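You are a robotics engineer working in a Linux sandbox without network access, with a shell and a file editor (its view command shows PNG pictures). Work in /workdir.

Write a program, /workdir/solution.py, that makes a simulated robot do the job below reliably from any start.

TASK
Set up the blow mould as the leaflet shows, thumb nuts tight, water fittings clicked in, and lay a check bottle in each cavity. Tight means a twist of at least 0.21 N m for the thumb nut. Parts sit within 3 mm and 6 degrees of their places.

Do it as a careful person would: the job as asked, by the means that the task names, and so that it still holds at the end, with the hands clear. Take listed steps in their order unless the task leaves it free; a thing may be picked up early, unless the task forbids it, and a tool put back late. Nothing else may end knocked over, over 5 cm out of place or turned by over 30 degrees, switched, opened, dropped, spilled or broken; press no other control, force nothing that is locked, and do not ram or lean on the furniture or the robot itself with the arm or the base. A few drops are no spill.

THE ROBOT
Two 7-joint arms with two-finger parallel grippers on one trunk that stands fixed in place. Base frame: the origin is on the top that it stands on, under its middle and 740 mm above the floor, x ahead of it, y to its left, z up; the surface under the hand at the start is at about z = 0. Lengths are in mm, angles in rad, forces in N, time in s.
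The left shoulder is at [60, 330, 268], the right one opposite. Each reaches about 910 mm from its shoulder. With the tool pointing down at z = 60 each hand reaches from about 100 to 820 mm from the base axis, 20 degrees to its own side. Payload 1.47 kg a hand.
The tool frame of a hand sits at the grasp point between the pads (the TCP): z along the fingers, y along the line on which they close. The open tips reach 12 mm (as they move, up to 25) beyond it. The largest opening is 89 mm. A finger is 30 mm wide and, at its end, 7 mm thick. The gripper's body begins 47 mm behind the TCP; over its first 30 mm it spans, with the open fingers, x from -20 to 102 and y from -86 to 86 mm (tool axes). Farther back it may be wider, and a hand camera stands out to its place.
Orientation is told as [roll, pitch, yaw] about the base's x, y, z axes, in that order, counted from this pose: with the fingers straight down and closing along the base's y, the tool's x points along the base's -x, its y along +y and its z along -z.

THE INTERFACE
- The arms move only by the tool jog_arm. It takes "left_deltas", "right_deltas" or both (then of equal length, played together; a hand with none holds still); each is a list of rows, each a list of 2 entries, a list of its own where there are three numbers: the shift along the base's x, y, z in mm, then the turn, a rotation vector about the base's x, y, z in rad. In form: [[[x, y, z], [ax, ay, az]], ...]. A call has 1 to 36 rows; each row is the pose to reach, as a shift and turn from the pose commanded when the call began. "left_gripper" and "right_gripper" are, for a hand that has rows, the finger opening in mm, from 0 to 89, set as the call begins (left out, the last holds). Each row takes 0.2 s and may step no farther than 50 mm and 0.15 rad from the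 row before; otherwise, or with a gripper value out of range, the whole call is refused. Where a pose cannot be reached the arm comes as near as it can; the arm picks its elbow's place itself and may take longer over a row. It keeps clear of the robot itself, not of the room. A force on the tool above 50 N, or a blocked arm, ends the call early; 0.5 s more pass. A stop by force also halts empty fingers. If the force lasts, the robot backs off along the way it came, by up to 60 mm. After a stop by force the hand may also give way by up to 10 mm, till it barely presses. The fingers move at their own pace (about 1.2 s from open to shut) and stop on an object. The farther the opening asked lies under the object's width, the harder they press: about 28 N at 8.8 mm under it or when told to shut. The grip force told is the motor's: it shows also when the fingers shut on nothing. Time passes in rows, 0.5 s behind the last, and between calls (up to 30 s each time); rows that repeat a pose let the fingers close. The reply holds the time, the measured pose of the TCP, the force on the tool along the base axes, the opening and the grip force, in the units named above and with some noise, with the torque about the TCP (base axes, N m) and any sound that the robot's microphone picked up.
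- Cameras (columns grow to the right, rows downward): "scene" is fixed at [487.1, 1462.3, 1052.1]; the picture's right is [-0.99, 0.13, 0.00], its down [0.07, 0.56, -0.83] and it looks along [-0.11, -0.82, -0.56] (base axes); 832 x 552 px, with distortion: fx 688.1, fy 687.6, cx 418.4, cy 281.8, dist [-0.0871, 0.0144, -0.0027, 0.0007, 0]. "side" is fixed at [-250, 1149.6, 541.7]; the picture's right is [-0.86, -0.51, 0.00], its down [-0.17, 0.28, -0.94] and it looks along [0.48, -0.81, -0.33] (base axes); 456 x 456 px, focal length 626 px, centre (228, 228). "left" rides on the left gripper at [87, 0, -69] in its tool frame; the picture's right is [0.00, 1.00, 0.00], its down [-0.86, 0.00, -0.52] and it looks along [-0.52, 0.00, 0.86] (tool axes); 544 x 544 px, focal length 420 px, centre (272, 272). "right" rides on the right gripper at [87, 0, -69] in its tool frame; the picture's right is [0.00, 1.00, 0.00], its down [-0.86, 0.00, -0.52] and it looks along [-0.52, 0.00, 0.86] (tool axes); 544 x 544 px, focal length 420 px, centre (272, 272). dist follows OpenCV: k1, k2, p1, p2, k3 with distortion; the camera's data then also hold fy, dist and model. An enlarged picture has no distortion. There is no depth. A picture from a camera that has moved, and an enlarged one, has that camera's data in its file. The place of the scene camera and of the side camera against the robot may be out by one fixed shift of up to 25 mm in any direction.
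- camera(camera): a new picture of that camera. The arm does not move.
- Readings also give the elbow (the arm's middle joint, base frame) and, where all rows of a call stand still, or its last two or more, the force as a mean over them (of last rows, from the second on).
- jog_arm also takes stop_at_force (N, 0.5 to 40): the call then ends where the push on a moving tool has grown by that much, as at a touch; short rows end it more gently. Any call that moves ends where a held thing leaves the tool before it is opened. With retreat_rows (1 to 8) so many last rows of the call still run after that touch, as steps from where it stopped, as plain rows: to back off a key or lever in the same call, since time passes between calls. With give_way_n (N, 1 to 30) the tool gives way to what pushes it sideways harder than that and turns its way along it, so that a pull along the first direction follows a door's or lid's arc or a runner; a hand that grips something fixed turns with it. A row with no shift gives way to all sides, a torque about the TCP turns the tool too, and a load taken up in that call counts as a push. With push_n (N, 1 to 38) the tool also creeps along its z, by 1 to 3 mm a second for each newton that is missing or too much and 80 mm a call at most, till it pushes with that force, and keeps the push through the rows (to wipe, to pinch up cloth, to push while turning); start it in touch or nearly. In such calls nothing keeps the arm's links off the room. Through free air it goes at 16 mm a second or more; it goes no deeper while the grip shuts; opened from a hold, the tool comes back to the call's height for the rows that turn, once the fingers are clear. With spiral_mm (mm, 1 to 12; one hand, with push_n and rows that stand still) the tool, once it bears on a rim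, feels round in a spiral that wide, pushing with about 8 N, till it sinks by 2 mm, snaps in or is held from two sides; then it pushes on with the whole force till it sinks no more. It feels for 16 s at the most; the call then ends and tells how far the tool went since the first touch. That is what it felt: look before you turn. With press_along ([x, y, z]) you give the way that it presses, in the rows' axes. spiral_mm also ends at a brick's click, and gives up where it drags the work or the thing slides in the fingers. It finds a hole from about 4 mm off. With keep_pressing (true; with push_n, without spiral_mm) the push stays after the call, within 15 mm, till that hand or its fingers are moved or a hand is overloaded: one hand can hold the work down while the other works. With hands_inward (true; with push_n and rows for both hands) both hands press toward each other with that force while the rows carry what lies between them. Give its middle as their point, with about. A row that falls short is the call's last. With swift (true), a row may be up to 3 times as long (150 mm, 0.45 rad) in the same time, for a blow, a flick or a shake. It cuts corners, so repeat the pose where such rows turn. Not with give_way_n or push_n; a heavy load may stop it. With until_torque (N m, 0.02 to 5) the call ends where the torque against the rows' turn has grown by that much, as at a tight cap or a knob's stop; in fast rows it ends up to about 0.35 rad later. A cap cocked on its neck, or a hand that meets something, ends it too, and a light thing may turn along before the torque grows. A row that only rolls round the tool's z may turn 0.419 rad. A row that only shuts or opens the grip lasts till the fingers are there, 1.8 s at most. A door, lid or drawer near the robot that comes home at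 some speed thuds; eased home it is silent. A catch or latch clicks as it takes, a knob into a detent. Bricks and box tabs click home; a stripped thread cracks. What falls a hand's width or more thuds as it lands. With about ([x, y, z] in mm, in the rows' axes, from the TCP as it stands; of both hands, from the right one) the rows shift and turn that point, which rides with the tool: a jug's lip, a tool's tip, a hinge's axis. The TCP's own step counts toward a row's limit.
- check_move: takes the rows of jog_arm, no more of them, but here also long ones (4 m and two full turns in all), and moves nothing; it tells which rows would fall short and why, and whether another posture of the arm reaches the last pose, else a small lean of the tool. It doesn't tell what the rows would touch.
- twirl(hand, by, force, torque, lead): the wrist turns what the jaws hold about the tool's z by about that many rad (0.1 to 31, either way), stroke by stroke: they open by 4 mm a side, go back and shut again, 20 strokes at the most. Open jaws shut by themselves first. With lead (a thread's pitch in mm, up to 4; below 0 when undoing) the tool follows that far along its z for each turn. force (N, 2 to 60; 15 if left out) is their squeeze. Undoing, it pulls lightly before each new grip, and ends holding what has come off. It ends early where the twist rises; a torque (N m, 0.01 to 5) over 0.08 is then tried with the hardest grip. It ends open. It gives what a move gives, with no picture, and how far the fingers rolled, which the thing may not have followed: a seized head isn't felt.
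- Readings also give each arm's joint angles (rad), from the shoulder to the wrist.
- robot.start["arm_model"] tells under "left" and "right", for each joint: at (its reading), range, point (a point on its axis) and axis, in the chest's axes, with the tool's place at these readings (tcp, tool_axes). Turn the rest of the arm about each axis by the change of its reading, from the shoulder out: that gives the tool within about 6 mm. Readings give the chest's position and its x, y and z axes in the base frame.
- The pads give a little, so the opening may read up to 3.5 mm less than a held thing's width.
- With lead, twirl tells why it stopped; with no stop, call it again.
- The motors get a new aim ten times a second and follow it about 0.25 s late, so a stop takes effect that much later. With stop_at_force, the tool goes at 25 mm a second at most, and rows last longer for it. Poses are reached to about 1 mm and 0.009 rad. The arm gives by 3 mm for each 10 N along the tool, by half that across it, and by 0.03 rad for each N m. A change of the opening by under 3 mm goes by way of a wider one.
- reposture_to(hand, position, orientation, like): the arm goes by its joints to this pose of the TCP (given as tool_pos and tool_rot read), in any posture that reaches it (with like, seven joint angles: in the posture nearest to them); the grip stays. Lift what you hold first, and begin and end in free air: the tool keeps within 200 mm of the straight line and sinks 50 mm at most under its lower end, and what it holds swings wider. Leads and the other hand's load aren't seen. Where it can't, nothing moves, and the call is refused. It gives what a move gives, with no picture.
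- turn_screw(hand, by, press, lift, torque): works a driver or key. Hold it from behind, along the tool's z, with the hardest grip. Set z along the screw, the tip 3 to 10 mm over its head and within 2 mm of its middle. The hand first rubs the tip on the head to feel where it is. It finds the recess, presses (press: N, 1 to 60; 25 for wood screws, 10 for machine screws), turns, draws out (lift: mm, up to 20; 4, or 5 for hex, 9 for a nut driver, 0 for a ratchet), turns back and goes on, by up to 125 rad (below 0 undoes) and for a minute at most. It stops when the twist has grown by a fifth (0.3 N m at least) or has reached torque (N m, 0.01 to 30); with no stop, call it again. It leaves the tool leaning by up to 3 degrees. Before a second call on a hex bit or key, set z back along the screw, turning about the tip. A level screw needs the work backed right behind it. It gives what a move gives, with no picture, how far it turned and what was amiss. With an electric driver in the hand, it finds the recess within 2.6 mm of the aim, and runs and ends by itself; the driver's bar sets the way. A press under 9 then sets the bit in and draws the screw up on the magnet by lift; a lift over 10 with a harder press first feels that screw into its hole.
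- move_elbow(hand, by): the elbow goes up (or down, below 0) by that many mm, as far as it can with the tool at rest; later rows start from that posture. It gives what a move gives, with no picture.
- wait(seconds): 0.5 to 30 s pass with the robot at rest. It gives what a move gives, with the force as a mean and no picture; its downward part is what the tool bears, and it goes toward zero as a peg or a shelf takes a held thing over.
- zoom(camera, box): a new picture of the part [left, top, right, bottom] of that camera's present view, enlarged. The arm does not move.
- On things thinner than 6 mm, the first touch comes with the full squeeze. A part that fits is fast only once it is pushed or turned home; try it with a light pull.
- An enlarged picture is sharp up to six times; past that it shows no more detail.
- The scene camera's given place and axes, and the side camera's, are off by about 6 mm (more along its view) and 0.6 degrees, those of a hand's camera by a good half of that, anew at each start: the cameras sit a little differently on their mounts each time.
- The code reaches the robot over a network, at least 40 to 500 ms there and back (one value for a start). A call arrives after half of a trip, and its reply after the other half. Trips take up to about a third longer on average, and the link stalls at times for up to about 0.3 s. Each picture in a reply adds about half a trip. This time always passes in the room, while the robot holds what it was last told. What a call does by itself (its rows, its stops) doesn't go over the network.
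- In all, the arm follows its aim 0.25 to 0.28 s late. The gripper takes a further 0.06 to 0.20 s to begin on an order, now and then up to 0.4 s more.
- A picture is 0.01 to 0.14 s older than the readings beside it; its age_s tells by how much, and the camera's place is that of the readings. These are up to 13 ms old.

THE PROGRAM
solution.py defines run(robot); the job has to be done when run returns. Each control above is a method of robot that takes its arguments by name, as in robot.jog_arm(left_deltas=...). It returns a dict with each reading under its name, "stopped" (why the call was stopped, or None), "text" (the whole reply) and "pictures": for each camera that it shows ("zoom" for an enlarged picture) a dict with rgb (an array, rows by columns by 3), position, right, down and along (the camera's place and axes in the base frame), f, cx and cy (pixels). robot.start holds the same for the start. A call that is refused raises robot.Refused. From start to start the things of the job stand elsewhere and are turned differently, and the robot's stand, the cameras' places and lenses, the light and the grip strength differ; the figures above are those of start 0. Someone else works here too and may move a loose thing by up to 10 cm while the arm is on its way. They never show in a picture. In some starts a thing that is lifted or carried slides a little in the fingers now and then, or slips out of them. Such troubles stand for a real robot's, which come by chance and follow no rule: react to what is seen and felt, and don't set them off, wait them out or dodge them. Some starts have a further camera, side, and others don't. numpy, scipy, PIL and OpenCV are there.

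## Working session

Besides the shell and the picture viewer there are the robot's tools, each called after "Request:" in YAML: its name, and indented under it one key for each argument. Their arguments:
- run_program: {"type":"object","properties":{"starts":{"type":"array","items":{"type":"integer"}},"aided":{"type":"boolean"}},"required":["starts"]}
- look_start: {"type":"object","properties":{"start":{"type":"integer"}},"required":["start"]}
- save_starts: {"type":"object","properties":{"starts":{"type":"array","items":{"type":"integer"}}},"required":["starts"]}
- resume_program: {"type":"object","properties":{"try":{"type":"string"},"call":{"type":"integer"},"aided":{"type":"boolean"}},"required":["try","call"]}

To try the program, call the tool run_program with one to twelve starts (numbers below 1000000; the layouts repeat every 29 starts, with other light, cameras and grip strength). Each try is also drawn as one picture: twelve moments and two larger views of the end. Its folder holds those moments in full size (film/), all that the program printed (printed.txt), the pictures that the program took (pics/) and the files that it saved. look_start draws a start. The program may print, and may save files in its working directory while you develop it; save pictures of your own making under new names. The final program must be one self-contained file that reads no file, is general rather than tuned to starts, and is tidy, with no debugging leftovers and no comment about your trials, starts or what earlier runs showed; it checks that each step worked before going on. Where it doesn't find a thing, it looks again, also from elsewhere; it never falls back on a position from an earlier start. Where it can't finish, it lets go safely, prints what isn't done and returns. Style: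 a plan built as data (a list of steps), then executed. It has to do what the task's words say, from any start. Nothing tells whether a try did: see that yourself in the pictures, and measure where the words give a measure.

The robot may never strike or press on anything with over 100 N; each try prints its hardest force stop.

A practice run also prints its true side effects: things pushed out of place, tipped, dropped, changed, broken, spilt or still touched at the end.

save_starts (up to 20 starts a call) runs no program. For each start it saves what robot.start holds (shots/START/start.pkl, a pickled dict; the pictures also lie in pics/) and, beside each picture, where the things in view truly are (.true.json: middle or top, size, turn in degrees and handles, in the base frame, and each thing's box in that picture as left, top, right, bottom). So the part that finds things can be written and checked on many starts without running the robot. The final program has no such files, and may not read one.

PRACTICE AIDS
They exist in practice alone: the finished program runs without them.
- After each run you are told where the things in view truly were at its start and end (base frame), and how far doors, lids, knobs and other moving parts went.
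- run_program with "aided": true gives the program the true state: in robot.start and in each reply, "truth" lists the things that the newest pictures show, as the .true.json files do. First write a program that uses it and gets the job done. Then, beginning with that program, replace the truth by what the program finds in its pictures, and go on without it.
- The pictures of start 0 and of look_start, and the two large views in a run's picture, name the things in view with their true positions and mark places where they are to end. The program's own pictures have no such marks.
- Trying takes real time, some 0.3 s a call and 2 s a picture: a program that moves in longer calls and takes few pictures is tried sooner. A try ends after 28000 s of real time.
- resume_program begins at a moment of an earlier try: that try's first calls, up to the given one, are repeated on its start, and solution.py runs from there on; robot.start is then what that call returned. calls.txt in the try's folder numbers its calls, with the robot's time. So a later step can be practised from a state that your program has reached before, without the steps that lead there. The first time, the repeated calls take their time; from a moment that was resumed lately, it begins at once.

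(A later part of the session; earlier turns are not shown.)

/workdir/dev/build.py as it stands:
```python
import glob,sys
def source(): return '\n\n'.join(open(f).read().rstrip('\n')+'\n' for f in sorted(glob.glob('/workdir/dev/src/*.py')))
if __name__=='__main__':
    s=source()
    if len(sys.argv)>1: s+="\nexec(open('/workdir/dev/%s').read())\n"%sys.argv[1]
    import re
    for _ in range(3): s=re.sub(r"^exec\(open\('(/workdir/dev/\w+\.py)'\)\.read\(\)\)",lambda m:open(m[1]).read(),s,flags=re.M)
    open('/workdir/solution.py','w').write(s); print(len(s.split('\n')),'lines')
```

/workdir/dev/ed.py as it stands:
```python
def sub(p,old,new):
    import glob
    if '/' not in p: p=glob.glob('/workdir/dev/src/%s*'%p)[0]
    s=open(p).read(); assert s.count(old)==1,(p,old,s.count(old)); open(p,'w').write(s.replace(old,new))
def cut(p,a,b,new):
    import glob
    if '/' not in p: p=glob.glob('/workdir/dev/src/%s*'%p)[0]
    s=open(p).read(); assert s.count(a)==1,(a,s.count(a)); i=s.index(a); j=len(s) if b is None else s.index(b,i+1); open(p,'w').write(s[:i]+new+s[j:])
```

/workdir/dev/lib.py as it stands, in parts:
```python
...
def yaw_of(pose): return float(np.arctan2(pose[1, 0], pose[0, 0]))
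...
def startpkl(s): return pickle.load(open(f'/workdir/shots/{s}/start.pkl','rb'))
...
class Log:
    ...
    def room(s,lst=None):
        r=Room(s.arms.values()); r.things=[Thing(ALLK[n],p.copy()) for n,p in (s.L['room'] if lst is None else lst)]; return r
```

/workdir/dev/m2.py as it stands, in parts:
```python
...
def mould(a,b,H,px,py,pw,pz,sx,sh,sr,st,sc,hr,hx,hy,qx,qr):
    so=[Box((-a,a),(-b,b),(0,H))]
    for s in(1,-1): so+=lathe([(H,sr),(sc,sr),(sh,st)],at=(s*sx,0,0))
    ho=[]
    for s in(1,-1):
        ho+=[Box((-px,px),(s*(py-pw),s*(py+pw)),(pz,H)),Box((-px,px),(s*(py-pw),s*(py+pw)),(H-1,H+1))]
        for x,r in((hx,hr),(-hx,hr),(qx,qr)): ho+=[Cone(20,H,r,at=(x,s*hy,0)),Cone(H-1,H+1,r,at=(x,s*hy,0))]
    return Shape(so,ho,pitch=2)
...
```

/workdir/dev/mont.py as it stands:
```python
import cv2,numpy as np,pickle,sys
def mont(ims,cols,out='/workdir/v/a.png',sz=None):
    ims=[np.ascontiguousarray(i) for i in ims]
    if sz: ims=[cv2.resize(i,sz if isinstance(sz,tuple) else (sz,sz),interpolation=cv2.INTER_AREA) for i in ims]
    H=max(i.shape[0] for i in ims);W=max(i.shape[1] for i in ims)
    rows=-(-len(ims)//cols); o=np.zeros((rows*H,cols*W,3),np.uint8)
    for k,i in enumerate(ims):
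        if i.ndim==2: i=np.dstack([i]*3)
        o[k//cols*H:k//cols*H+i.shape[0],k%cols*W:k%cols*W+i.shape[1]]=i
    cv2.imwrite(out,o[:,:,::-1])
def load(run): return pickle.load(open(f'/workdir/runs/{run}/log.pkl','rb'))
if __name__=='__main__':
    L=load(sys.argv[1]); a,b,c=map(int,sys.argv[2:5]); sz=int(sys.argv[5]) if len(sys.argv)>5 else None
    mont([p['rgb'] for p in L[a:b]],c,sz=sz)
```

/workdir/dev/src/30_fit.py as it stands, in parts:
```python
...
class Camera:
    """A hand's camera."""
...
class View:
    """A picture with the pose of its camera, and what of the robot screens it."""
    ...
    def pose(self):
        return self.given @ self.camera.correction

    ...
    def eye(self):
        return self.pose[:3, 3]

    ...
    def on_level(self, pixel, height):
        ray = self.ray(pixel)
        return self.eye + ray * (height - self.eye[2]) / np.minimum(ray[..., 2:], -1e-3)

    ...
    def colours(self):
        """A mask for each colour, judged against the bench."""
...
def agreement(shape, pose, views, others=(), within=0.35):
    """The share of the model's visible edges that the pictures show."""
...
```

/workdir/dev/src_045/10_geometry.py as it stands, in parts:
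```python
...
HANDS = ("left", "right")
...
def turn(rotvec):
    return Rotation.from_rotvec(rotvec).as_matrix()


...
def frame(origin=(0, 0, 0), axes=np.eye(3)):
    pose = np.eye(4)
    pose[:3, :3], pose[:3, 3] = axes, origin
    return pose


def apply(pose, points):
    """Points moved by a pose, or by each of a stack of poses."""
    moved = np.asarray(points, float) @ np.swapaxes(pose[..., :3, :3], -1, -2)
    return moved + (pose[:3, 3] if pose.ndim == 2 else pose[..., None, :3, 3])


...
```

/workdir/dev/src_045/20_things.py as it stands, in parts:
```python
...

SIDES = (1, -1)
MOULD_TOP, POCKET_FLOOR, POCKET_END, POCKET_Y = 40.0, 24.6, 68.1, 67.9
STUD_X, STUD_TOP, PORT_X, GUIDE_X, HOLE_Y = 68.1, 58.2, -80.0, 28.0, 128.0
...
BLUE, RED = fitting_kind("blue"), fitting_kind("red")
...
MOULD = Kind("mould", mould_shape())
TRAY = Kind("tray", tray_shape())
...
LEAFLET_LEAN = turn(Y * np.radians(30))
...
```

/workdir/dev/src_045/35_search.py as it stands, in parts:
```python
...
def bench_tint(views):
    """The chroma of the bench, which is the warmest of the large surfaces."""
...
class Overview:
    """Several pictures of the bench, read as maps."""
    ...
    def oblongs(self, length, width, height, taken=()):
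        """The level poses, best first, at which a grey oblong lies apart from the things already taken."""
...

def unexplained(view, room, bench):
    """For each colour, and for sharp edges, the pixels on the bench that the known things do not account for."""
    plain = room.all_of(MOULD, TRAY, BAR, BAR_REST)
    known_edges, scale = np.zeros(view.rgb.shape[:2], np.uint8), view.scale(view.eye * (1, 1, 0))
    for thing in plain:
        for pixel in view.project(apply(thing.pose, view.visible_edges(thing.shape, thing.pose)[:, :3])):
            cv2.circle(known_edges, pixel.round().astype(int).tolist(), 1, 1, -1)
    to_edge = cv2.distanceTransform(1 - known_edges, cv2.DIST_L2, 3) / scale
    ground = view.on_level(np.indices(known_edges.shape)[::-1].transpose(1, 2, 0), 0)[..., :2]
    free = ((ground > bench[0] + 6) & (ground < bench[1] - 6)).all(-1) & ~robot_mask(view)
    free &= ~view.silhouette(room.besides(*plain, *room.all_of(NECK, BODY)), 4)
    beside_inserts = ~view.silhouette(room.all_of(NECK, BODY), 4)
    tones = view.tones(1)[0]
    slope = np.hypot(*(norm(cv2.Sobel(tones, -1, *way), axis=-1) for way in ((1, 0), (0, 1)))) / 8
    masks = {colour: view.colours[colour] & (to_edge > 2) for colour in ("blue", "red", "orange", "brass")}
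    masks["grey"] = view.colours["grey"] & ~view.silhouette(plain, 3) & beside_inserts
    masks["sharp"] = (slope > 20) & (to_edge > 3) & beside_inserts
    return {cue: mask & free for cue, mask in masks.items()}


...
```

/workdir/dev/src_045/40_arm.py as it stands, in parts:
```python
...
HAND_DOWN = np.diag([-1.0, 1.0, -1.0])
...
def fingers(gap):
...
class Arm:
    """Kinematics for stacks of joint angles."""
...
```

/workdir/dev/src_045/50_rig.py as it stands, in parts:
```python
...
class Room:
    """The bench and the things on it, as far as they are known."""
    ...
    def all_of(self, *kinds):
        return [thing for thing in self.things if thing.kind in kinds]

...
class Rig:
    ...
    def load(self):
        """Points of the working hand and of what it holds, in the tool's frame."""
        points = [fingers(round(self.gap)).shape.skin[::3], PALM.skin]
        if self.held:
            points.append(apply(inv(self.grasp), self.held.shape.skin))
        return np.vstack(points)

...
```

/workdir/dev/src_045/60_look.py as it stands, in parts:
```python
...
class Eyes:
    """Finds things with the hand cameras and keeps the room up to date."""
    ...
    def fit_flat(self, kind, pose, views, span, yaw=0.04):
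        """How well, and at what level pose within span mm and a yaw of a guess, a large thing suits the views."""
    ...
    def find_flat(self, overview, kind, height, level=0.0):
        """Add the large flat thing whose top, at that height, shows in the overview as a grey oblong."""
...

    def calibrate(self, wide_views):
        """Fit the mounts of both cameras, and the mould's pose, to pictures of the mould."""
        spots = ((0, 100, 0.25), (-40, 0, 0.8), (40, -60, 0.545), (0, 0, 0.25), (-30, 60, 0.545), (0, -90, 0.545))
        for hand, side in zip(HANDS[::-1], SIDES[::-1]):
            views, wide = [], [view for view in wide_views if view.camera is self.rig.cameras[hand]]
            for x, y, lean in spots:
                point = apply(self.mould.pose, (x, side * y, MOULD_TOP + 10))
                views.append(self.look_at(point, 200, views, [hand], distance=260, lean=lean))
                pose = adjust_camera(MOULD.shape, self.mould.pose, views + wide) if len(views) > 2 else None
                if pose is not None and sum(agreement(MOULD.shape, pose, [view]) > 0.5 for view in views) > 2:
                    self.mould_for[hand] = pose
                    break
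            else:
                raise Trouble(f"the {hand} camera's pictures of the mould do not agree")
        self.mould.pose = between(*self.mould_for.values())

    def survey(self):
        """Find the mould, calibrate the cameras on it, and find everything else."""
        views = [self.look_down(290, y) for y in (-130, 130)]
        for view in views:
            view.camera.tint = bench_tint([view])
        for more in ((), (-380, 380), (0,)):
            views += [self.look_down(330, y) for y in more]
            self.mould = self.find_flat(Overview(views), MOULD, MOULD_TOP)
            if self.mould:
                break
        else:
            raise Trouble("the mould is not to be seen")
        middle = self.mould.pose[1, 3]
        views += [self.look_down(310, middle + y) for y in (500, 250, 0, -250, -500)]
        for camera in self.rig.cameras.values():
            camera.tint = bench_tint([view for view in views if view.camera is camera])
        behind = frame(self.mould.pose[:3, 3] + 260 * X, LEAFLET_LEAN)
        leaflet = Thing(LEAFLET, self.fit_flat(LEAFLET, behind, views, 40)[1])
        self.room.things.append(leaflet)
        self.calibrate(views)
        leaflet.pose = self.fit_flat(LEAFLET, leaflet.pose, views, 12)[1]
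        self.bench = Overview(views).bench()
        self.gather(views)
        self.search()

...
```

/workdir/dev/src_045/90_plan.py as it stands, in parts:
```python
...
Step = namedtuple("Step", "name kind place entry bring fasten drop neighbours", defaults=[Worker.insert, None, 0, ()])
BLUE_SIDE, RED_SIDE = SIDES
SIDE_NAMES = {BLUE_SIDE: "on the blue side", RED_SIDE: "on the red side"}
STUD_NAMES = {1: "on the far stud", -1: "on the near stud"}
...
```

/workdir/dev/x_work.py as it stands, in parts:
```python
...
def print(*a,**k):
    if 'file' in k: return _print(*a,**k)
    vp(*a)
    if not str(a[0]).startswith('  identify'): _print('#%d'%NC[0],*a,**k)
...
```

```bash
cd /workdir; python3 - <<'E'
exec(open('/workdir/dev/ed.py').read())
sub('20','SIDES = (1, -1)\n','SIDES = BLUE_SIDE, RED_SIDE = (1, -1)\n')
sub('90','BLUE_SIDE, RED_SIDE = SIDES\n','')
sub('35','''def unexplained(view, room, bench):''','''def port_colour(pose, views):
    """How many pixels have the colours of the rings around the ports of a mould at that pose."""
    count = 0
    for view, (kind, side) in itertools.product(views, ((BLUE, BLUE_SIDE), (RED, RED_SIDE))):
        spots = view.on_level(np.argwhere(view.colours[kind.colour])[:, ::-1], MOULD_TOP)
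        count += (norm(spots - apply(pose, (PORT_X, side * HOLE_Y, MOULD_TOP)), axis=1) < 22).sum()
    return count


def unexplained(view, room, bench):''')
sub('60','''        behind = frame(self.mould.pose[:3, 3] + 260 * X, LEAFLET_LEAN)
''','''        self.orient_mould(views)
        behind = frame(self.mould.pose[:3, 3] + 260 * X, LEAFLET_LEAN)
''')
sub('60','''    def calibrate(self, wide_views):''','''    def orient_mould(self, views):
        """The mould's edges are much the same either way round, so tell its ends apart by the coloured ports."""
        poses = [self.mould.pose @ frame(axes=turn(Z * yaw)) for yaw in (0, np.pi)]
        self.mould.pose = max(poses, key=lambda pose: port_colour(pose, views))

    def calibrate(self, wide_views):''')
E
cat > dev/t_flip.py <<'E'
from lib import *
import json,os,re
def run_views(d,st,count=7):
    cams={}
    for h in HANDS:
        axes=Rotation.from_euler("xyz",st[f"{h}_tool_rot"]).as_matrix()@HAND_DOWN
        cams[h]=Camera(st['pictures'][h],frame(st[f'{h}_tool_pos'],axes)) if st else None
    vs=[]
    for f in sorted(glob.glob(d+'/pics/*.png')):
        n,h=os.path.basename(f)[:-4].split('_')
        if n=='000' or h not in HANDS: continue
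        p=json.load(open(f[:-4]+'.json')); p={k:np.array(v) for k,v in p.items()}; p['rgb']=cv2.imread(f)[:,:,::-1].copy()
        vs.append(View(p,cams[h],fingers(89),[]))
        if len(vs)==count: break
    return vs,cams
if __name__=='__main__':
    st=startpkl(157); vs,cams=run_views('/workdir/runs/045_start157',st)
    for v in vs[:2]: v.camera.tint=bench_tint([v])
    class R: room=Room([Arm(st,h) for h in HANDS])
    e=Eyes(R); ov=Overview(vs[:2])
    spot=next(ov.oblongs(200,300,MOULD_TOP)); print(spot[:3,3],yaw_of(spot))
    for yaw in (0,np.pi):
        s,p=e.fit_flat(MOULD,spot@frame(axes=turn(Z*yaw)),vs[:2],24); print('yaw',yaw,'score %.3f'%s,p[:3,3],yaw_of(p),[round(agreement(MOULD.shape,p,[v],(),2.5),2) for v in vs[:2]],'colour',port_colour(p,vs))
    e.mould=e.find_flat(ov,MOULD,MOULD_TOP); print(yaw_of(e.mould.pose)); e.orient_mould(vs); print(yaw_of(e.mould.pose))
E
cd dev; python3 t_flip.py
cat > t_flip2.py <<'E'
from lib import *
rows=[]
for f in sorted(glob.glob('/workdir/runs/*/log.pkl')):
    try:
        L=Log(f); room=L.room()
        m=room.all_of(MOULD)[0]; t=room.all_of(TRAY)
        for c in L.cams.values(): c.correction=np.eye(4)
        vs=[L.view(i) for i in range(7)]
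        a,b=[port_colour(m.pose@frame(axes=turn(Z*y)),vs) for y in (0,np.pi)]
        print(f.split('/')[-2],'mould yaw %.2f'%yaw_of(m.pose),'colour',a,b,'tray yaw',['%.2f'%yaw_of(x.pose) for x in t])
    except Exception as ex: print(f.split('/')[-2],'skip',type(ex).__name__)
E
timeout 400 python3 t_flip2.py
```

```text
[ 303. -153.    0.] 0.0
yaw 0 score 0.650 [ 304.32 -154.02   -0.  ] -0.0015225628831313466 [0.55, 0.81] colour 630
yaw 3.141592653589793 score 0.704 [ 304.55 -147.35    0.  ] 3.1407543821782213 [0.76, 0.61] colour 0
3.1407543821782213
-0.000838271411571911
006_start0 skip TypeError
007_start3 skip TypeError
007_start4 skip TypeError
008_start29 skip TypeError
008_start30 skip TypeError
008_start31 skip TypeError
008_start32 skip TypeError
008_start33 skip TypeError
008_start34 skip TypeError
008_start35 skip TypeError
008_start36 skip TypeError
008_start37 skip TypeError
008_start38 skip TypeError
008_start39 skip TypeError
008_start40 skip TypeError
009_start41 skip TypeError
009_start42 skip TypeError
009_start43 skip TypeError
009_start44 skip TypeError
009_start45 skip TypeError
009_start46 skip TypeError
009_start47 skip TypeError
009_start48 skip TypeError
009_start49 skip TypeError
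010_start50 skip TypeError
010_start51 skip TypeError
010_start52 skip TypeError
010_start53 skip TypeError
010_start54 skip TypeError
010_start55 skip TypeError
010_start56 skip TypeError
010_start57 skip TypeError
011_start0 skip TypeError
012_start0 skip TypeError
014_start0 skip TypeError
015_start0 skip TypeError
017_start0 skip TypeError
018_start0 skip IndexError
019_start0 skip IndexError
020_start19 skip IndexError
020_start3 skip IndexError
020_start7 skip IndexError
021_start18 skip IndexError
021_start4 skip IndexError
022_start11 skip IndexError
022_start14 skip IndexError
022_start18 skip IndexError
022_start25 skip IndexError
022_start26 skip IndexError
022_start27 skip IndexError
022_start4 skip IndexError
022_start5 skip IndexError
023_start17 skip IndexError
023_start20 skip IndexError
025_start3 mould yaw 0.00 colour 974 0 tray yaw ['-0.08']
025_start5 mould yaw -0.00 colour 850 0 tray yaw ['-0.02']
026_start2 skip TypeError
026_start6 skip TypeError
027_start2 skip TypeError
027_start6 skip TypeError
033_start2 skip TypeError
033_start6 skip TypeError
035_start10 mould yaw -0.00 colour 958 0 tray yaw ['-0.00']
035_start2 mould yaw 0.00 colour 751 0 tray yaw ['-0.00']
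035_start6 mould yaw 0.00 colour 660 0 tray yaw ['0.00']
035_start8 mould yaw 0.00 colour 971 0 tray yaw ['0.04']
036_start58 mould yaw -0.00 colour 670 0 tray yaw ['0.00']
036_start60 mould yaw 0.00 colour 992 0 tray yaw ['0.00']
036_start70 mould yaw 0.00 colour 973 0 tray yaw ['0.00']
036_start71 mould yaw -0.00 colour 1002 0 tray yaw ['-0.08']
036_start73 mould yaw 0.00 colour 818 0 tray yaw ['-0.01']
036_start75 mould yaw -0.00 colour 682 0 tray yaw ['-0.00']
036_start78 mould yaw 0.00 colour 545 0 tray yaw ['-0.00']
036_start81 mould yaw -0.00 colour 652 0 tray yaw ['-0.00']
036_start82 mould yaw -0.00 colour 733 0 tray yaw ['-0.00']
036_start86 mould yaw -0.00 colour 790 0 tray yaw ['-0.04']
039_start101 mould yaw -0.00 colour 1076 0 tray yaw ['-0.01']
039_start105 mould yaw 0.00 colour 1082 0 tray yaw ['0.03']
039_start106 mould yaw -0.00 colour 813 0 tray yaw ['-0.00']
039_start112 mould yaw -0.00 colour 872 0 tray yaw ['-0.00']
039_start113 mould yaw 0.00 colour 570 0 tray yaw ['0.00']
039_start114 mould yaw 0.00 colour 940 0 tray yaw ['0.00']
039_start90 mould yaw 0.00 colour 912 0 tray yaw ['-0.08']
039_start91 mould yaw 0.00 colour 793 0 tray yaw ['0.02']
039_start92 mould yaw 0.00 colour 996 0 tray yaw ['-0.02']
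039_start94 mould yaw 0.00 colour 644 0 tray yaw ['0.00']
039_start96 mould yaw -0.00 colour 792 0 tray yaw ['0.06']
039_start98 mould yaw 0.00 colour 941 0 tray yaw ['0.01']
040_start94 mould yaw 0.00 colour 501 0 tray yaw ['0.00']
041_start36 mould yaw -0.00 colour 917 0 tray yaw ['-0.00']
041_start7 mould yaw 0.00 colour 873 0 tray yaw ['0.00']
042_start36 mould yaw -0.00 colour 916 0 tray yaw ['0.00']
042_start7 mould yaw -0.00 colour 860 0 tray yaw ['-0.00']
043_start105 mould yaw 3.14 colour 0 1071 tray yaw ['0.03']
043_start114 mould yaw -0.00 colour 950 0 tray yaw ['0.00']
044_start105 mould yaw -3.14 colour 0 1088 tray yaw ['0.03']
044_start117 mould yaw -0.00 colour 576 0 tray yaw ['0.00']
044_start122 mould yaw 0.00 colour 851 0 tray yaw ['0.00']
044_start123 mould yaw -0.00 colour 926 0 tray yaw ['-0.00']
044_start124 mould yaw 0.00 colour 983 0 tray yaw ['0.04']
044_start126 mould yaw 0.00 colour 881 0 tray yaw ['0.00']
044_start131 mould yaw -0.00 colour 563 0 tray yaw ['-0.01']
044_start132 mould yaw -0.00 colour 516 0 tray yaw ['-0.00']
044_start137 mould yaw -0.00 colour 745 0 tray yaw ['-0.00']
044_start138 mould yaw 0.00 colour 454 0 tray yaw ['0.00']
```

```bash
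cd /workdir; python3 dev/t_tidy.py; python3 dev/build.py; python3 -c "
import importlib.util as u;s=u.spec_from_file_location('s','/workdir/solution.py');m=u.module_from_spec(s);s.loader.exec_module(m);print(len(m.PLAN),m.BLUE_SIDE,m.RED_SIDE,m.SIDES)"; diff dev/solution_045.py solution.py; cp -r dev/src dev/src_046; cp solution.py dev/solution_046.py
```

```text
2363 lines
unused ['run']
local unused limbs {'eye', 'pitch'}
local unused gather {'layer'}
[]
2363 lines
18 1 -1 (1, -1)
248c248
< SIDES = (1, -1)
---
> SIDES = BLUE_SIDE, RED_SIDE = (1, -1)
693a694,702
> def port_colour(pose, views):
>     """How many pixels have the colours of the rings around the ports of a mould at that pose."""
>     count = 0
>     for view, (kind, side) in itertools.product(views, ((BLUE, BLUE_SIDE), (RED, RED_SIDE))):
>         spots = view.on_level(np.argwhere(view.colours[kind.colour])[:, ::-1], MOULD_TOP)
>         count += (norm(spots - apply(pose, (PORT_X, side * HOLE_Y, MOULD_TOP)), axis=1) < 22).sum()
>     return count
> 
> 
1446a1456,1460
>     def orient_mould(self, views):
>         """The mould's edges are much the same either way round, so tell its ends apart by the coloured ports."""
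>         poses = [self.mould.pose @ frame(axes=turn(Z * yaw)) for yaw in (0, np.pi)]
>         self.mould.pose = max(poses, key=lambda pose: port_colour(pose, views))
> 
1478a1493
>         self.orient_mould(views)
2295d2309
< BLUE_SIDE, RED_SIDE = SIDES
```

Request:
run_program:
  starts: [157,175,177,178,179,182,183,185,188,193,200,201]

```text
start 157: the program ran to its end; ended at 1552 s after 659 calls; force stops 0; side effects: none; picture: runs/047_start157/film.png
truly, at the start (base frame, mm): base insert middle [138.0, -177.0, 19.0], turned 34.0 degrees; base insert middle [112.0, 227.0, 19.0], turned 82.0 degrees; body insert middle [138.0, 142.0, 19.0], turned -146.0 degrees; body insert middle [264.0, 289.0, 19.0], turned 102.0 degrees; neck insert middle [458.0, 279.0, 19.0], turned -21.0 degrees; neck insert middle [276.0, 139.0, 19.0], turned -167.0 degrees; clamp bar middle [460.0, -69.0, 16.0], turned -90.0 degrees; guide pin middle [289.0, -608.0, 28.0], turned -109.0 degrees; guide bush middle [501.0, -357.0, 18.0], turned 52.0 degrees; check bottle middle [373.0, -424.0, 42.0], turned -90.0 degrees; clamp bar middle [524.0, -68.0, 16.0], turned -90.0 degrees; guide pin middle [145.0, -495.0, 28.0], turned 149.0 degrees; guide bush middle [505.0, -444.0, 18.0], turned 125.0 degrees; check bottle middle [373.0, -504.0, 42.0], turned -90.0 degrees; thumb nut middle [525.0, -292.0, 7.0], turned 172.0 degrees; blue water fitting middle [132.0, -612.0, 18.0], turned -15.0 degrees
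truly, at the end (base frame, mm): base insert middle [256.0, -82.0, 43.0], turned -90.0 degrees; base insert middle [256.0, -218.0, 43.0], turned -90.0 degrees; body insert middle [301.0, -82.0, 43.0], turned 90.0 degrees; body insert middle [300.0, -218.0, 43.0], turned 90.0 degrees; neck insert middle [350.0, -218.0, 43.0], turned -90.0 degrees; neck insert middle [350.0, -82.0, 43.0], turned -90.0 degrees; clamp bar middle [373.0, -150.0, 44.0], turned -90.0 degrees; guide pin middle [277.0, -278.0, 55.0], turned 71.0 degrees; guide bush middle [277.0, -22.0, 45.0], turned 52.0 degrees; check bottle middle [310.0, -82.0, 62.0], turned -90.0 degrees; clamp bar middle [236.0, -151.0, 44.0], turned -90.0 degrees; guide pin middle [333.0, -22.0, 55.0], turned -75.0 degrees; guide bush middle [333.0, -278.0, 45.0], turned 81.0 degrees; check bottle middle [310.0, -218.0, 62.0], turned -90.0 degrees; thumb nut middle [237.0, -150.0, 55.0], turned -19.0 degrees; blue water fitting middle [225.0, -22.0, 47.0], turned -150.0 degrees
thumb nut on the far stud: the thumb nut is not where it was.

start 175: the program ran to its end; ended at 1582 s after 655 calls; force stops 0; side effects: none; picture: runs/047_start175/film.png
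truly, at the start (base frame, mm): base insert middle [452.0, 396.0, 19.0], turned 45.0 degrees; base insert middle [380.0, 302.0, 19.0], turned 118.0 degrees; body insert middle [160.0, 204.0, 19.0], turned -33.0 degrees; body insert middle [183.0, 464.0, 19.0], turned -95.0 degrees; neck insert middle [364.0, 394.0, 19.0], turned -142.0 degrees; neck insert middle [235.0, 299.0, 19.0], turned -119.0 degrees; clamp bar middle [451.0, 127.0, 16.0], turned -86.0 degrees; guide pin middle [43.0, -203.0, 28.0], turned -101.0 degrees; guide bush middle [88.0, -185.0, 18.0], turned -99.0 degrees; check bottle middle [383.0, -221.0, 42.0], turned -90.0 degrees; clamp bar middle [515.0, 131.0, 16.0], turned -86.0 degrees; guide pin middle [130.0, -36.0, 28.0], turned 72.0 degrees; guide bush middle [178.0, -453.0, 18.0], turned -144.0 degrees; check bottle middle [383.0, -301.0, 42.0], turned -90.0 degrees; thumb nut middle [483.0, -26.0, 7.0], turned -124.0 degrees; blue water fitting middle [469.0, -332.0, 18.0], turned 60.0 degrees
truly, at the end (base frame, mm): base insert middle [256.0, -18.0, 43.0], turned -90.0 degrees; base insert middle [256.0, 118.0, 43.0], turned -90.0 degrees; body insert middle [300.0, 118.0, 43.0], turned 90.0 degrees; body insert middle [301.0, -18.0, 43.0], turned 90.0 degrees; neck insert middle [350.0, -18.0, 43.0], turned -90.0 degrees; neck insert middle [350.0, 118.0, 43.0], turned -90.0 degrees; clamp bar middle [374.0, 51.0, 44.0], turned -90.0 degrees; guide pin middle [277.0, -78.0, 55.0], turned 34.0 degrees; guide bush middle [277.0, 178.0, 45.0], turned -129.0 degrees; check bottle middle [310.0, 118.0, 62.0], turned -90.0 degrees; clamp bar middle [237.0, 50.0, 44.0], turned -90.0 degrees; guide pin middle [333.0, 178.0, 55.0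], turned 102.0 degrees; guide bush middle [333.0, -78.0, 45.0], turned 5.0 degrees; check bottle middle [309.0, -18.0, 62.0], turned -90.0 degrees; thumb nut middle [373.0, 50.0, 55.0], turned -140.0 degrees; blue water fitting middle [225.0, 178.0, 47.0], turned 59.0 degrees

start 177: the program ran to its end; ended at 1931 s after 783 calls; force stops 0; side effects: none; picture: runs/047_start177/film.png
truly, at the start (base frame, mm): base insert middle [150.0, 115.0, 19.0], turned -55.0 degrees; base insert middle [192.0, 10.0, 19.0], turned 74.0 degrees; body insert middle [103.0, -231.0, 19.0], turned -77.0 degrees; body insert middle [382.0, 66.0, 19.0], turned -13.0 degrees; neck insert middle [55.0, -93.0, 19.0], turned 175.0 degrees; neck insert middle [406.0, 167.0, 19.0], turned 158.0 degrees; clamp bar middle [447.0, -236.0, 16.0], turned -90.0 degrees; guide pin middle [493.0, -382.0, 28.0], turned 77.0 degrees; guide bush middle [368.0, -439.0, 10.0], turned 167.0 degrees; check bottle middle [383.0, -528.0, 42.0], turned -94.0 degrees; clamp bar middle [511.0, -235.0, 16.0], turned -90.0 degrees; guide pin middle [448.0, -385.0, 28.0], turned -44.0 degrees; guide bush middle [296.0, -760.0, 18.0], turned -126.0 degrees; check bottle middle [377.0, -608.0, 42.0], turned -94.0 degrees; thumb nut middle [329.0, -691.0, 7.0], turned 126.0 degrees; blue water fitting middle [49.0, -547.0, 18.0], turned -78.0 degrees
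truly, at the end (base frame, mm): base insert middle [256.0, -318.0, 43.0], turned -90.0 degrees; base insert middle [256.0, -182.0, 43.0], turned -90.0 degrees; body insert middle [300.0, -318.0, 43.0], turned -90.0 degrees; body insert middle [300.0, -182.0, 43.0], turned 90.0 degrees; neck insert middle [350.0, -182.0, 43.0], turned -90.0 degrees; neck insert middle [350.0, -318.0, 43.0], turned -90.0 degrees; clamp bar middle [374.0, -251.0, 44.0], turned -90.0 degrees; guide pin middle [277.0, -378.0, 55.0], turned 64.0 degrees; guide bush middle [277.0, -122.0, 45.0], turned 60.0 degrees; check bottle middle [311.0, -182.0, 62.0], turned -90.0 degrees; clamp bar middle [237.0, -250.0, 44.0], turned -90.0 degrees; guide pin middle [333.0, -122.0, 55.0], turned -44.0 degrees; guide bush middle [333.0, -378.0, 45.0], turned -126.0 degrees; check bottle middle [310.0, -318.0, 62.0], turned -90.0 degrees; thumb nut middle [373.0, -250.0, 55.0], turned -128.0 degrees; blue water fitting middle [225.0, -122.0, 47.0], turned 117.0 degrees

start 178: the program ran to its end; ended at 1625 s after 665 calls; force stops 0; side effects: none; picture: runs/047_start178/film.png
truly, at the start (base frame, mm): base insert middle [135.0, 55.0, 19.0], turned 53.0 degrees; base insert middle [468.0, 235.0, 19.0], turned -9.0 degrees; body insert middle [247.0, 244.0, 19.0], turned 161.0 degrees; body insert middle [509.0, 394.0, 19.0], turned -167.0 degrees; neck insert middle [386.0, 253.0, 19.0], turned 105.0 degrees; neck insert middle [340.0, 363.0, 19.0], turned -66.0 degrees; clamp bar middle [453.0, 60.0, 16.0], turned -90.0 degrees; guide pin middle [352.0, -179.0, 16.0], turned -117.0 degrees; guide bush middle [141.0, -93.0, 18.0], turned -38.0 degrees; check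 bottle middle [385.0, -271.0, 42.0], turned -89.0 degrees; clamp bar middle [517.0, 60.0, 16.0], turned -90.0 degrees; guide pin middle [496.0, -74.0, 28.0], turned 115.0 degrees; guide bush middle [246.0, -190.0, 11.0], turned -7.0 degrees; check bottle middle [386.0, -351.0, 42.0], turned -89.0 degrees; thumb nut middle [180.0, -291.0, 10.0], turned 71.0 degrees; blue water fitting middle [211.0, -489.0, 18.0], turned -99.0 degrees
truly, at the end (base frame, mm): base insert middle [256.0, 68.0, 43.0], turned -90.0 degrees; base insert middle [256.0, -68.0, 43.0], turned -90.0 degrees; body insert middle [301.0, 68.0, 43.0], turned 90.0 degrees; body insert middle [300.0, -68.0, 43.0], turned 90.0 degrees; neck insert middle [350.0, 68.0, 43.0], turned -90.0 degrees; neck insert middle [350.0, -68.0, 43.0], turned -90.0 degrees; clamp bar middle [373.0, 1.0, 44.0], turned -90.0 degrees; guide pin middle [277.0, -128.0, 55.0], turned -84.0 degrees; guide bush middle [277.0, 128.0, 45.0], turned -53.0 degrees; check bottle middle [309.0, 68.0, 62.0], turned -90.0 degrees; clamp bar middle [237.0, -1.0, 44.0], turned -90.0 degrees; guide pin middle [333.0, 128.0, 55.0], turned 145.0 degrees; guide bush middle [333.0, -128.0, 45.0], turned 18.0 degrees; check bottle middle [309.0, -68.0, 62.0], turned -90.0 degrees; thumb nut middle [237.0, 0.0, 55.0], turned -49.0 degrees; blue water fitting middle [225.0, 128.0, 47.0], turned 51.0 degrees

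start 179: the program ran to its end; ended at 1767 s after 669 calls; force stops 0; side effects: none; picture: runs/047_start179/film.png
truly, at the start (base frame, mm): base insert middle [405.0, 175.0, 19.0], turned -158.0 degrees; base insert middle [142.0, 254.0, 19.0], turned -112.0 degrees; body insert middle [563.0, 226.0, 19.0], turned 170.0 degrees; body insert middle [304.0, 315.0, 19.0], turned 162.0 degrees; neck insert middle [429.0, 293.0, 19.0], turned 82.0 degrees; neck insert middle [98.0, 83.0, 19.0], turned -13.0 degrees; clamp bar middle [453.0, 10.0, 16.0], turned -90.0 degrees; guide pin middle [92.0, -136.0, 28.0], turned -46.0 degrees; guide bush middle [479.0, -125.0, 18.0], turned 100.0 degrees; check bottle middle [388.0, -344.0, 42.0], turned -91.0 degrees; clamp bar middle [517.0, 10.0, 16.0], turned -90.0 degrees; guide pin middle [525.0, -140.0, 28.0], turned 87.0 degrees; guide bush middle [469.0, -251.0, 10.0], turned -48.0 degrees; check bottle middle [386.0, -424.0, 42.0], turned -91.0 degrees; thumb nut middle [153.0, -364.0, 7.0], turned 104.0 degrees; blue water fitting middle [494.0, -231.0, 18.0], turned -106.0 degrees
truly, at the end (base frame, mm): base insert middle [256.0, 18.0, 43.0], turned -90.0 degrees; base insert middle [256.0, -118.0, 43.0], turned -90.0 degrees; body insert middle [301.0, -118.0, 43.0], turned -90.0 degrees; body insert middle [300.0, 18.0, 43.0], turned 90.0 degrees; neck insert middle [350.0, -118.0, 43.0], turned -90.0 degrees; neck insert middle [350.0, 18.0, 43.0], turned -90.0 degrees; clamp bar middle [374.0, -50.0, 44.0], turned -90.0 degrees; guide pin middle [277.0, -178.0, 55.0], turned -91.0 degrees; guide bush middle [277.0, 78.0, 45.0], turned 131.0 degrees; check bottle middle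 [310.0, 18.0, 61.0], turned -90.0 degrees; clamp bar middle [238.0, -50.0, 44.0], turned -90.0 degrees; guide pin middle [333.0, 78.0, 55.0], turned 117.0 degrees; guide bush middle [333.0, -178.0, 45.0], turned 60.0 degrees; check bottle middle [309.0, -118.0, 62.0], turned -90.0 degrees; thumb nut middle [237.0, -50.0, 55.0], turned 5.0 degrees; blue water fitting middle [225.0, 78.0, 47.0], turned -32.0 degrees

start 182: the program ran to its end; ended at 1840 s after 680 calls; force stops 0; side effects: none; picture: runs/047_start182/film.png
truly, at the start (base frame, mm): base insert middle [297.0, 228.0, 19.0], turned 90.0 degrees; base insert middle [52.0, -92.0, 19.0], turned -128.0 degrees; body insert middle [130.0, 62.0, 19.0], turned -130.0 degrees; body insert middle [265.0, 119.0, 19.0], turned 90.0 degrees; neck insert middle [491.0, 37.0, 19.0], turned 113.0 degrees; neck insert middle [399.0, 9.0, 19.0], turned 151.0 degrees; clamp bar middle [448.0, -201.0, 16.0], turned -90.0 degrees; guide pin middle [293.0, -716.0, 28.0], turned -154.0 degrees; guide bush middle [392.0, -660.0, 18.0], turned -158.0 degrees; check bottle middle [309.0, -510.0, 42.0], turned -88.0 degrees; clamp bar middle [512.0, -200.0, 16.0], turned -90.0 degrees; guide pin middle [399.0, -430.0, 28.0], turned 28.0 degrees; guide bush middle [465.0, -418.0, 18.0], turned -134.0 degrees; check bottle middle [312.0, -590.0, 42.0], turned -88.0 degrees; thumb nut middle [175.0, -295.0, 7.0], turned -36.0 degrees; blue water fitting middle [193.0, -357.0, 18.0], turned -170.0 degrees
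truly, at the end (base frame, mm): base insert middle [256.0, -318.0, 43.0], turned -90.0 degrees; base insert middle [256.0, -182.0, 43.0], turned -90.0 degrees; body insert middle [301.0, -182.0, 43.0], turned -90.0 degrees; body insert middle [301.0, -318.0, 43.0], turned 90.0 degrees; neck insert middle [350.0, -318.0, 43.0], turned -90.0 degrees; neck insert middle [350.0, -182.0, 43.0], turned -90.0 degrees; clamp bar middle [374.0, -250.0, 44.0], turned -90.0 degrees; guide pin middle [277.0, -378.0, 55.0], turned -124.0 degrees; guide bush middle [333.0, -378.0, 45.0], turned -128.0 degrees; check bottle middle [309.0, -182.0, 61.0], turned -90.0 degrees; clamp bar middle [238.0, -250.0, 44.0], turned -90.0 degrees; guide pin middle [333.0, -122.0, 55.0], turned 45.0 degrees; guide bush middle [277.0, -122.0, 45.0], turned -14.0 degrees; check bottle middle [311.0, -318.0, 61.0], turned -90.0 degrees; thumb nut middle [237.0, -250.0, 55.0], turned -79.0 degrees; blue water fitting middle [225.0, -122.0, 47.0], turned 142.0 degrees

start 183: the program ran to its end; ended at 1656 s after 686 calls; force stops 0; side effects: none; picture: runs/047_start183/film.png
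truly, at the start (base frame, mm): base insert middle [267.0, 301.0, 19.0], turned -64.0 degrees; base insert middle [478.0, 151.0, 19.0], turned 127.0 degrees; body insert middle [561.0, 251.0, 19.0], turned 14.0 degrees; body insert middle [399.0, 317.0, 19.0], turned 103.0 degrees; neck insert middle [336.0, 188.0, 19.0], turned -150.0 degrees; neck insert middle [132.0, 202.0, 19.0], turned -43.0 degrees; clamp bar middle [449.0, -10.0, 16.0], turned -93.0 degrees; guide pin middle [345.0, -505.0, 28.0], turned -156.0 degrees; guide bush middle [508.0, -290.0, 18.0], turned 28.0 degrees; check bottle middle [356.0, -304.0, 42.0], turned -87.0 degrees; clamp bar middle [513.0, -13.0, 16.0], turned -93.0 degrees; guide pin middle [107.0, 16.0, 28.0], turned 93.0 degrees; guide bush middle [494.0, -177.0, 18.0], turned 78.0 degrees; check bottle middle [361.0, -384.0, 42.0], turned -87.0 degrees; thumb nut middle [445.0, -230.0, 7.0], turned 66.0 degrees; blue water fitting middle [150.0, -51.0, 18.0], turned -105.0 degrees
truly, at the end (base frame, mm): base insert middle [256.0, -118.0, 43.0], turned -90.0 degrees; base insert middle [256.0, 18.0, 43.0], turned -90.0 degrees; body insert middle [301.0, -118.0, 43.0], turned -90.0 degrees; body insert middle [300.0, 18.0, 43.0], turned 90.0 degrees; neck insert middle [350.0, 18.0, 43.0], turned -90.0 degrees; neck insert middle [350.0, -118.0, 43.0], turned -90.0 degrees; clamp bar middle [374.0, -50.0, 44.0], turned -90.0 degrees; guide pin middle [277.0, -178.0, 55.0], turned -111.0 degrees; guide bush middle [333.0, -178.0, 45.0], turned 43.0 degrees; check bottle middle [310.0, 18.0, 61.0], turned -90.0 degrees; clamp bar middle [236.0, -50.0, 44.0], turned -90.0 degrees; guide pin middle [333.0, 78.0, 55.0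], turned -57.0 degrees; guide bush middle [277.0, 78.0, 45.0], turned 123.0 degrees; check bottle middle [310.0, -118.0, 61.0], turned -90.0 degrees; thumb nut middle [373.0, -50.0, 55.0], turned 87.0 degrees; blue water fitting middle [225.0, 78.0, 47.0], turned -60.0 degrees
thumb nut on the near stud: the thumb nut was not gripped squarely.

start 185: the program ran to its end; ended at 1665 s after 699 calls; force stops 0; side effects: none; picture: runs/047_start185/film.png
truly, at the start (base frame, mm): base insert middle [328.0, 110.0, 19.0], turned 86.0 degrees; base insert middle [142.0, -69.0, 19.0], turned -48.0 degrees; body insert middle [123.0, 213.0, 19.0], turned -34.0 degrees; body insert middle [243.0, 264.0, 19.0], turned -141.0 degrees; neck insert middle [453.0, 230.0, 19.0], turned -177.0 degrees; neck insert middle [96.0, 112.0, 19.0], turned -115.0 degrees; clamp bar middle [453.0, -90.0, 16.0], turned -90.0 degrees; guide pin middle [126.0, -140.0, 28.0], turned -142.0 degrees; guide bush middle [413.0, -308.0, 18.0], turned -78.0 degrees; check bottle middle [408.0, -425.0, 42.0], turned -90.0 degrees; clamp bar middle [517.0, -90.0, 16.0], turned -90.0 degrees; guide pin middle [177.0, -326.0, 28.0], turned 18.0 degrees; guide bush middle [476.0, -238.0, 18.0], turned -161.0 degrees; check bottle middle [408.0, -505.0, 42.0], turned -90.0 degrees; thumb nut middle [242.0, -619.0, 7.0], turned -77.0 degrees; blue water fitting middle [355.0, -339.0, 9.0], turned -179.0 degrees
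truly, at the end (base frame, mm): base insert middle [256.0, -218.0, 43.0], turned -90.0 degrees; base insert middle [256.0, -82.0, 43.0], turned -90.0 degrees; body insert middle [300.0, -82.0, 43.0], turned -89.0 degrees; body insert middle [301.0, -218.0, 43.0], turned 90.0 degrees; neck insert middle [350.0, -218.0, 43.0], turned -90.0 degrees; neck insert middle [350.0, -82.0, 43.0], turned -90.0 degrees; clamp bar middle [374.0, -150.0, 44.0], turned -90.0 degrees; guide pin middle [333.0, -22.0, 55.0], turned 143.0 degrees; guide bush middle [333.0, -278.0, 45.0], turned 70.0 degrees; check bottle middle [309.0, -82.0, 62.0], turned -90.0 degrees; clamp bar middle [238.0, -150.0, 44.0], turned -90.0 degrees; guide pin middle [277.0, -278.0, 55.0], turned -147.0 degrees; guide bush middle [277.0, -22.0, 45.0], turned -161.0 degrees; check bottle middle [310.0, -219.0, 62.0], turned -90.0 degrees; thumb nut middle [237.0, -150.0, 55.0], turned 105.0 degrees; blue water fitting middle [225.0, -22.0, 48.0], turned -31.0 degrees
base insert on the red side: the base insert was not gripped squarely.

start 188: the program ran to its end; ended at 1759 s after 746 calls; force stops 0; side effects: none; picture: runs/047_start188/film.png
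truly, at the start (base frame, mm): base insert middle [441.0, 337.0, 19.0], turned -80.0 degrees; base insert middle [197.0, 310.0, 19.0], turned 62.0 degrees; body insert middle [412.0, 193.0, 19.0], turned -45.0 degrees; body insert middle [145.0, 211.0, 19.0], turned 78.0 degrees; neck insert middle [444.0, 414.0, 19.0], turned 16.0 degrees; neck insert middle [316.0, 216.0, 19.0], turned -91.0 degrees; clamp bar middle [453.0, 10.0, 16.0], turned -90.0 degrees; guide pin middle [524.0, -244.0, 28.0], turned -4.0 degrees; guide bush middle [270.0, -556.0, 18.0], turned 75.0 degrees; check bottle middle [376.0, -327.0, 42.0], turned -90.0 degrees; clamp bar middle [517.0, 10.0, 16.0], turned -90.0 degrees; guide pin middle [436.0, -182.0, 28.0], turned -41.0 degrees; guide bush middle [323.0, -235.0, 18.0], turned 53.0 degrees; check bottle middle [375.0, -407.0, 42.0], turned -90.0 degrees; thumb nut middle [193.0, -527.0, 7.0], turned -54.0 degrees; blue water fitting middle [271.0, -217.0, 26.0], turned 2.0 degrees
truly, at the end (base frame, mm): base insert middle [256.0, -118.0, 43.0], turned -90.0 degrees; base insert middle [256.0, 18.0, 43.0], turned -90.0 degrees; body insert middle [301.0, 18.0, 43.0], turned 90.0 degrees; body insert middle [300.0, -118.0, 43.0], turned 90.0 degrees; neck insert middle [350.0, -118.0, 43.0], turned -90.0 degrees; neck insert middle [350.0, 18.0, 43.0], turned -90.0 degrees; clamp bar middle [373.0, -50.0, 44.0], turned -90.0 degrees; guide pin middle [277.0, -178.0, 55.0], turned -64.0 degrees; guide bush middle [333.0, -178.0, 45.0], turned 60.0 degrees; check bottle middle [310.0, 18.0, 61.0], turned -90.0 degrees; clamp bar middle [237.0, -50.0, 44.0], turned -90.0 degrees; guide pin middle [333.0, 78.0, 55.0], turned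 4.0 degrees; guide bush middle [277.0, 78.0, 45.0], turned -157.0 degrees; check bottle middle [310.0, -117.0, 62.0], turned -90.0 degrees; thumb nut middle [237.0, -50.0, 55.0], turned -168.0 degrees; blue water fitting middle [225.0, 78.0, 47.0], turned 167.0 degrees
base insert on the blue side: the base insert was not gripped squarely.

start 193: the program ran to its end; ended at 1618 s after 638 calls; force stops 0; side effects: none; picture: runs/047_start193/film.png
truly, at the start (base frame, mm): base insert middle [296.0, 86.0, 19.0], turned -128.0 degrees; base insert middle [306.0, 300.0, 19.0], turned 139.0 degrees; body insert middle [368.0, 178.0, 19.0], turned 151.0 degrees; body insert middle [124.0, 112.0, 19.0], turned -152.0 degrees; neck insert middle [119.0, 17.0, 19.0], turned -67.0 degrees; neck insert middle [492.0, 238.0, 19.0], turned -49.0 degrees; clamp bar middle [453.0, -90.0, 16.0], turned -90.0 degrees; guide pin middle [66.0, -238.0, 28.0], turned -126.0 degrees; guide bush middle [475.0, -261.0, 18.0], turned 35.0 degrees; check bottle middle [383.0, -421.0, 42.0], turned -90.0 degrees; clamp bar middle [517.0, -90.0, 16.0], turned -90.0 degrees; guide pin middle [66.0, -455.0, 28.0], turned 158.0 degrees; guide bush middle [164.0, -213.0, 18.0], turned -40.0 degrees; check bottle middle [383.0, -501.0, 42.0], turned -90.0 degrees; thumb nut middle [458.0, -345.0, 7.0], turned 138.0 degrees; blue water fitting middle [248.0, -612.0, 18.0], turned -114.0 degrees
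truly, at the end (base frame, mm): base insert middle [256.0, -82.0, 43.0], turned -90.0 degrees; base insert middle [256.0, -218.0, 43.0], turned -90.0 degrees; body insert middle [300.0, -218.0, 43.0], turned 90.0 degrees; body insert middle [300.0, -82.0, 43.0], turned -90.0 degrees; neck insert middle [350.0, -82.0, 43.0], turned -90.0 degrees; neck insert middle [350.0, -218.0, 43.0], turned -90.0 degrees; clamp bar middle [373.0, -150.0, 44.0], turned -90.0 degrees; guide pin middle [333.0, -22.0, 55.0], turned 129.0 degrees; guide bush middle [333.0, -278.0, 45.0], turned -178.0 degrees; check bottle middle [310.0, -82.0, 62.0], turned -90.0 degrees; clamp bar middle [237.0, -151.0, 44.0], turned 90.0 degrees; guide pin middle [277.0, -278.0, 55.0], turned -96.0 degrees; guide bush middle [277.0, -22.0, 45.0], turned -79.0 degrees; check bottle middle [310.0, -218.0, 62.0], turned -90.0 degrees; thumb nut middle [373.0, -150.0, 55.0], turned 167.0 degrees; blue water fitting middle [225.0, -22.0, 47.0], turned 66.0 degrees

start 200: the program ran to its end; ended at 1759 s after 798 calls; force stops 0; side effects: none; picture: runs/047_start200/film.png
truly, at the start (base frame, mm): base insert middle [133.0, 207.0, 19.0], turned -50.0 degrees; base insert middle [359.0, 333.0, 19.0], turned 38.0 degrees; body insert middle [338.0, 185.0, 19.0], turned -27.0 degrees; body insert middle [589.0, 270.0, 19.0], turned 157.0 degrees; neck insert middle [439.0, 196.0, 19.0], turned 123.0 degrees; neck insert middle [107.0, 4.0, 19.0], turned -88.0 degrees; clamp bar middle [455.0, -4.0, 16.0], turned -90.0 degrees; guide pin middle [526.0, -144.0, 28.0], turned 77.0 degrees; guide bush middle [95.0, -131.0, 18.0], turned 110.0 degrees; check bottle middle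 [383.0, -321.0, 42.0], turned -90.0 degrees; clamp bar middle [519.0, -4.0, 16.0], turned -90.0 degrees; guide pin middle [344.0, -550.0, 28.0], turned -179.0 degrees; guide bush middle [123.0, -233.0, 18.0], turned 107.0 degrees; check bottle middle [383.0, -401.0, 42.0], turned -90.0 degrees; thumb nut middle [158.0, -409.0, 7.0], turned 53.0 degrees; thumb nut middle [231.0, -436.0, 25.0], turned 46.0 degrees
truly, at the end (base frame, mm): base insert middle [256.0, 18.0, 43.0], turned -90.0 degrees; base insert middle [256.0, -118.0, 43.0], turned -90.0 degrees; body insert middle [301.0, 18.0, 43.0], turned 90.0 degrees; body insert middle [301.0, -118.0, 43.0], turned 89.0 degrees; neck insert middle [350.0, 18.0, 43.0], turned -90.0 degrees; neck insert middle [350.0, -118.0, 43.0], turned -90.0 degrees; clamp bar middle [374.0, -51.0, 44.0], turned -90.0 degrees; guide pin middle [333.0, 78.0, 55.0], turned 137.0 degrees; guide bush middle [277.0, 78.0, 45.0], turned 83.0 degrees; check bottle middle [310.0, 18.0, 62.0], turned -90.0 degrees; clamp bar middle [238.0, -50.0, 44.0], turned -90.0 degrees; guide pin middle [277.0, -178.0, 55.0], turned -44.0 degrees; guide bush middle [333.0, -178.0, 45.0], turned -88.0 degrees; check bottle middle [309.0, -118.0, 62.0], turned -91.0 degrees; thumb nut middle [237.0, -50.0, 55.0], turned -4.0 degrees; blue water fitting middle [225.0, 78.0, 47.0], turned 44.0 degrees
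base insert on the blue side: the base insert slipped out of the fingers.
base insert on the blue side: the base insert was not gripped squarely.
neck insert on the blue side: the neck insert slipped out of the fingers.

start 201: the program ran to its end; ended at 1650 s after 674 calls; force stops 0; side effects: none; picture: runs/047_start201/film.png
truly, at the start (base frame, mm): base insert middle [165.0, 416.0, 19.0], turned -8.0 degrees; base insert middle [524.0, 419.0, 19.0], turned -175.0 degrees; body insert middle [95.0, 178.0, 19.0], turned 158.0 degrees; body insert middle [449.0, 544.0, 19.0], turned 28.0 degrees; neck insert middle [290.0, 375.0, 19.0], turned 32.0 degrees; neck insert middle [205.0, 525.0, 19.0], turned -27.0 degrees; clamp bar middle [454.0, 221.0, 16.0], turned -93.0 degrees; guide pin middle [272.0, -316.0, 28.0], turned 120.0 degrees; guide bush middle [195.0, 77.0, 18.0], turned 23.0 degrees; check bottle middle [383.0, -121.0, 42.0], turned -90.0 degrees; clamp bar middle [518.0, 218.0, 16.0], turned -93.0 degrees; guide pin middle [48.0, -213.0, 28.0], turned 56.0 degrees; guide bush middle [89.0, 23.0, 18.0], turned -139.0 degrees; check bottle middle [383.0, -201.0, 42.0], turned -90.0 degrees; thumb nut middle [281.0, -30.0, 9.0], turned 162.0 degrees; blue water fitting middle [524.0, -145.0, 18.0], turned 33.0 degrees
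truly, at the end (base frame, mm): base insert middle [256.0, 218.0, 43.0], turned -90.0 degrees; base insert middle [256.0, 82.0, 43.0], turned -90.0 degrees; body insert middle [301.0, 218.0, 43.0], turned -90.0 degrees; body insert middle [300.0, 82.0, 43.0], turned 90.0 degrees; neck insert middle [349.0, 218.0, 43.0], turned -90.0 degrees; neck insert middle [349.0, 82.0, 43.0], turned -91.0 degrees; clamp bar middle [372.0, 151.0, 44.0], turned -91.0 degrees; guide pin middle [277.0, 22.0, 55.0], turned 44.0 degrees; guide bush middle [277.0, 278.0, 45.0], turned 8.0 degrees; check bottle middle [310.0, 218.0, 62.0], turned -90.0 degrees; clamp bar middle [238.0, 150.0, 44.0], turned -90.0 degrees; guide pin middle [333.0, 278.0, 55.0], turned -34.0 degrees; guide bush middle [333.0, 22.0, 45.0], turned 73.0 degrees; check bottle middle [309.0, 82.0, 62.0], turned -90.0 degrees; thumb nut middle [237.0, 150.0, 55.0], turned 62.0 degrees; blue water fitting middle [225.0, 278.0, 47.0], turned 94.0 degrees
```

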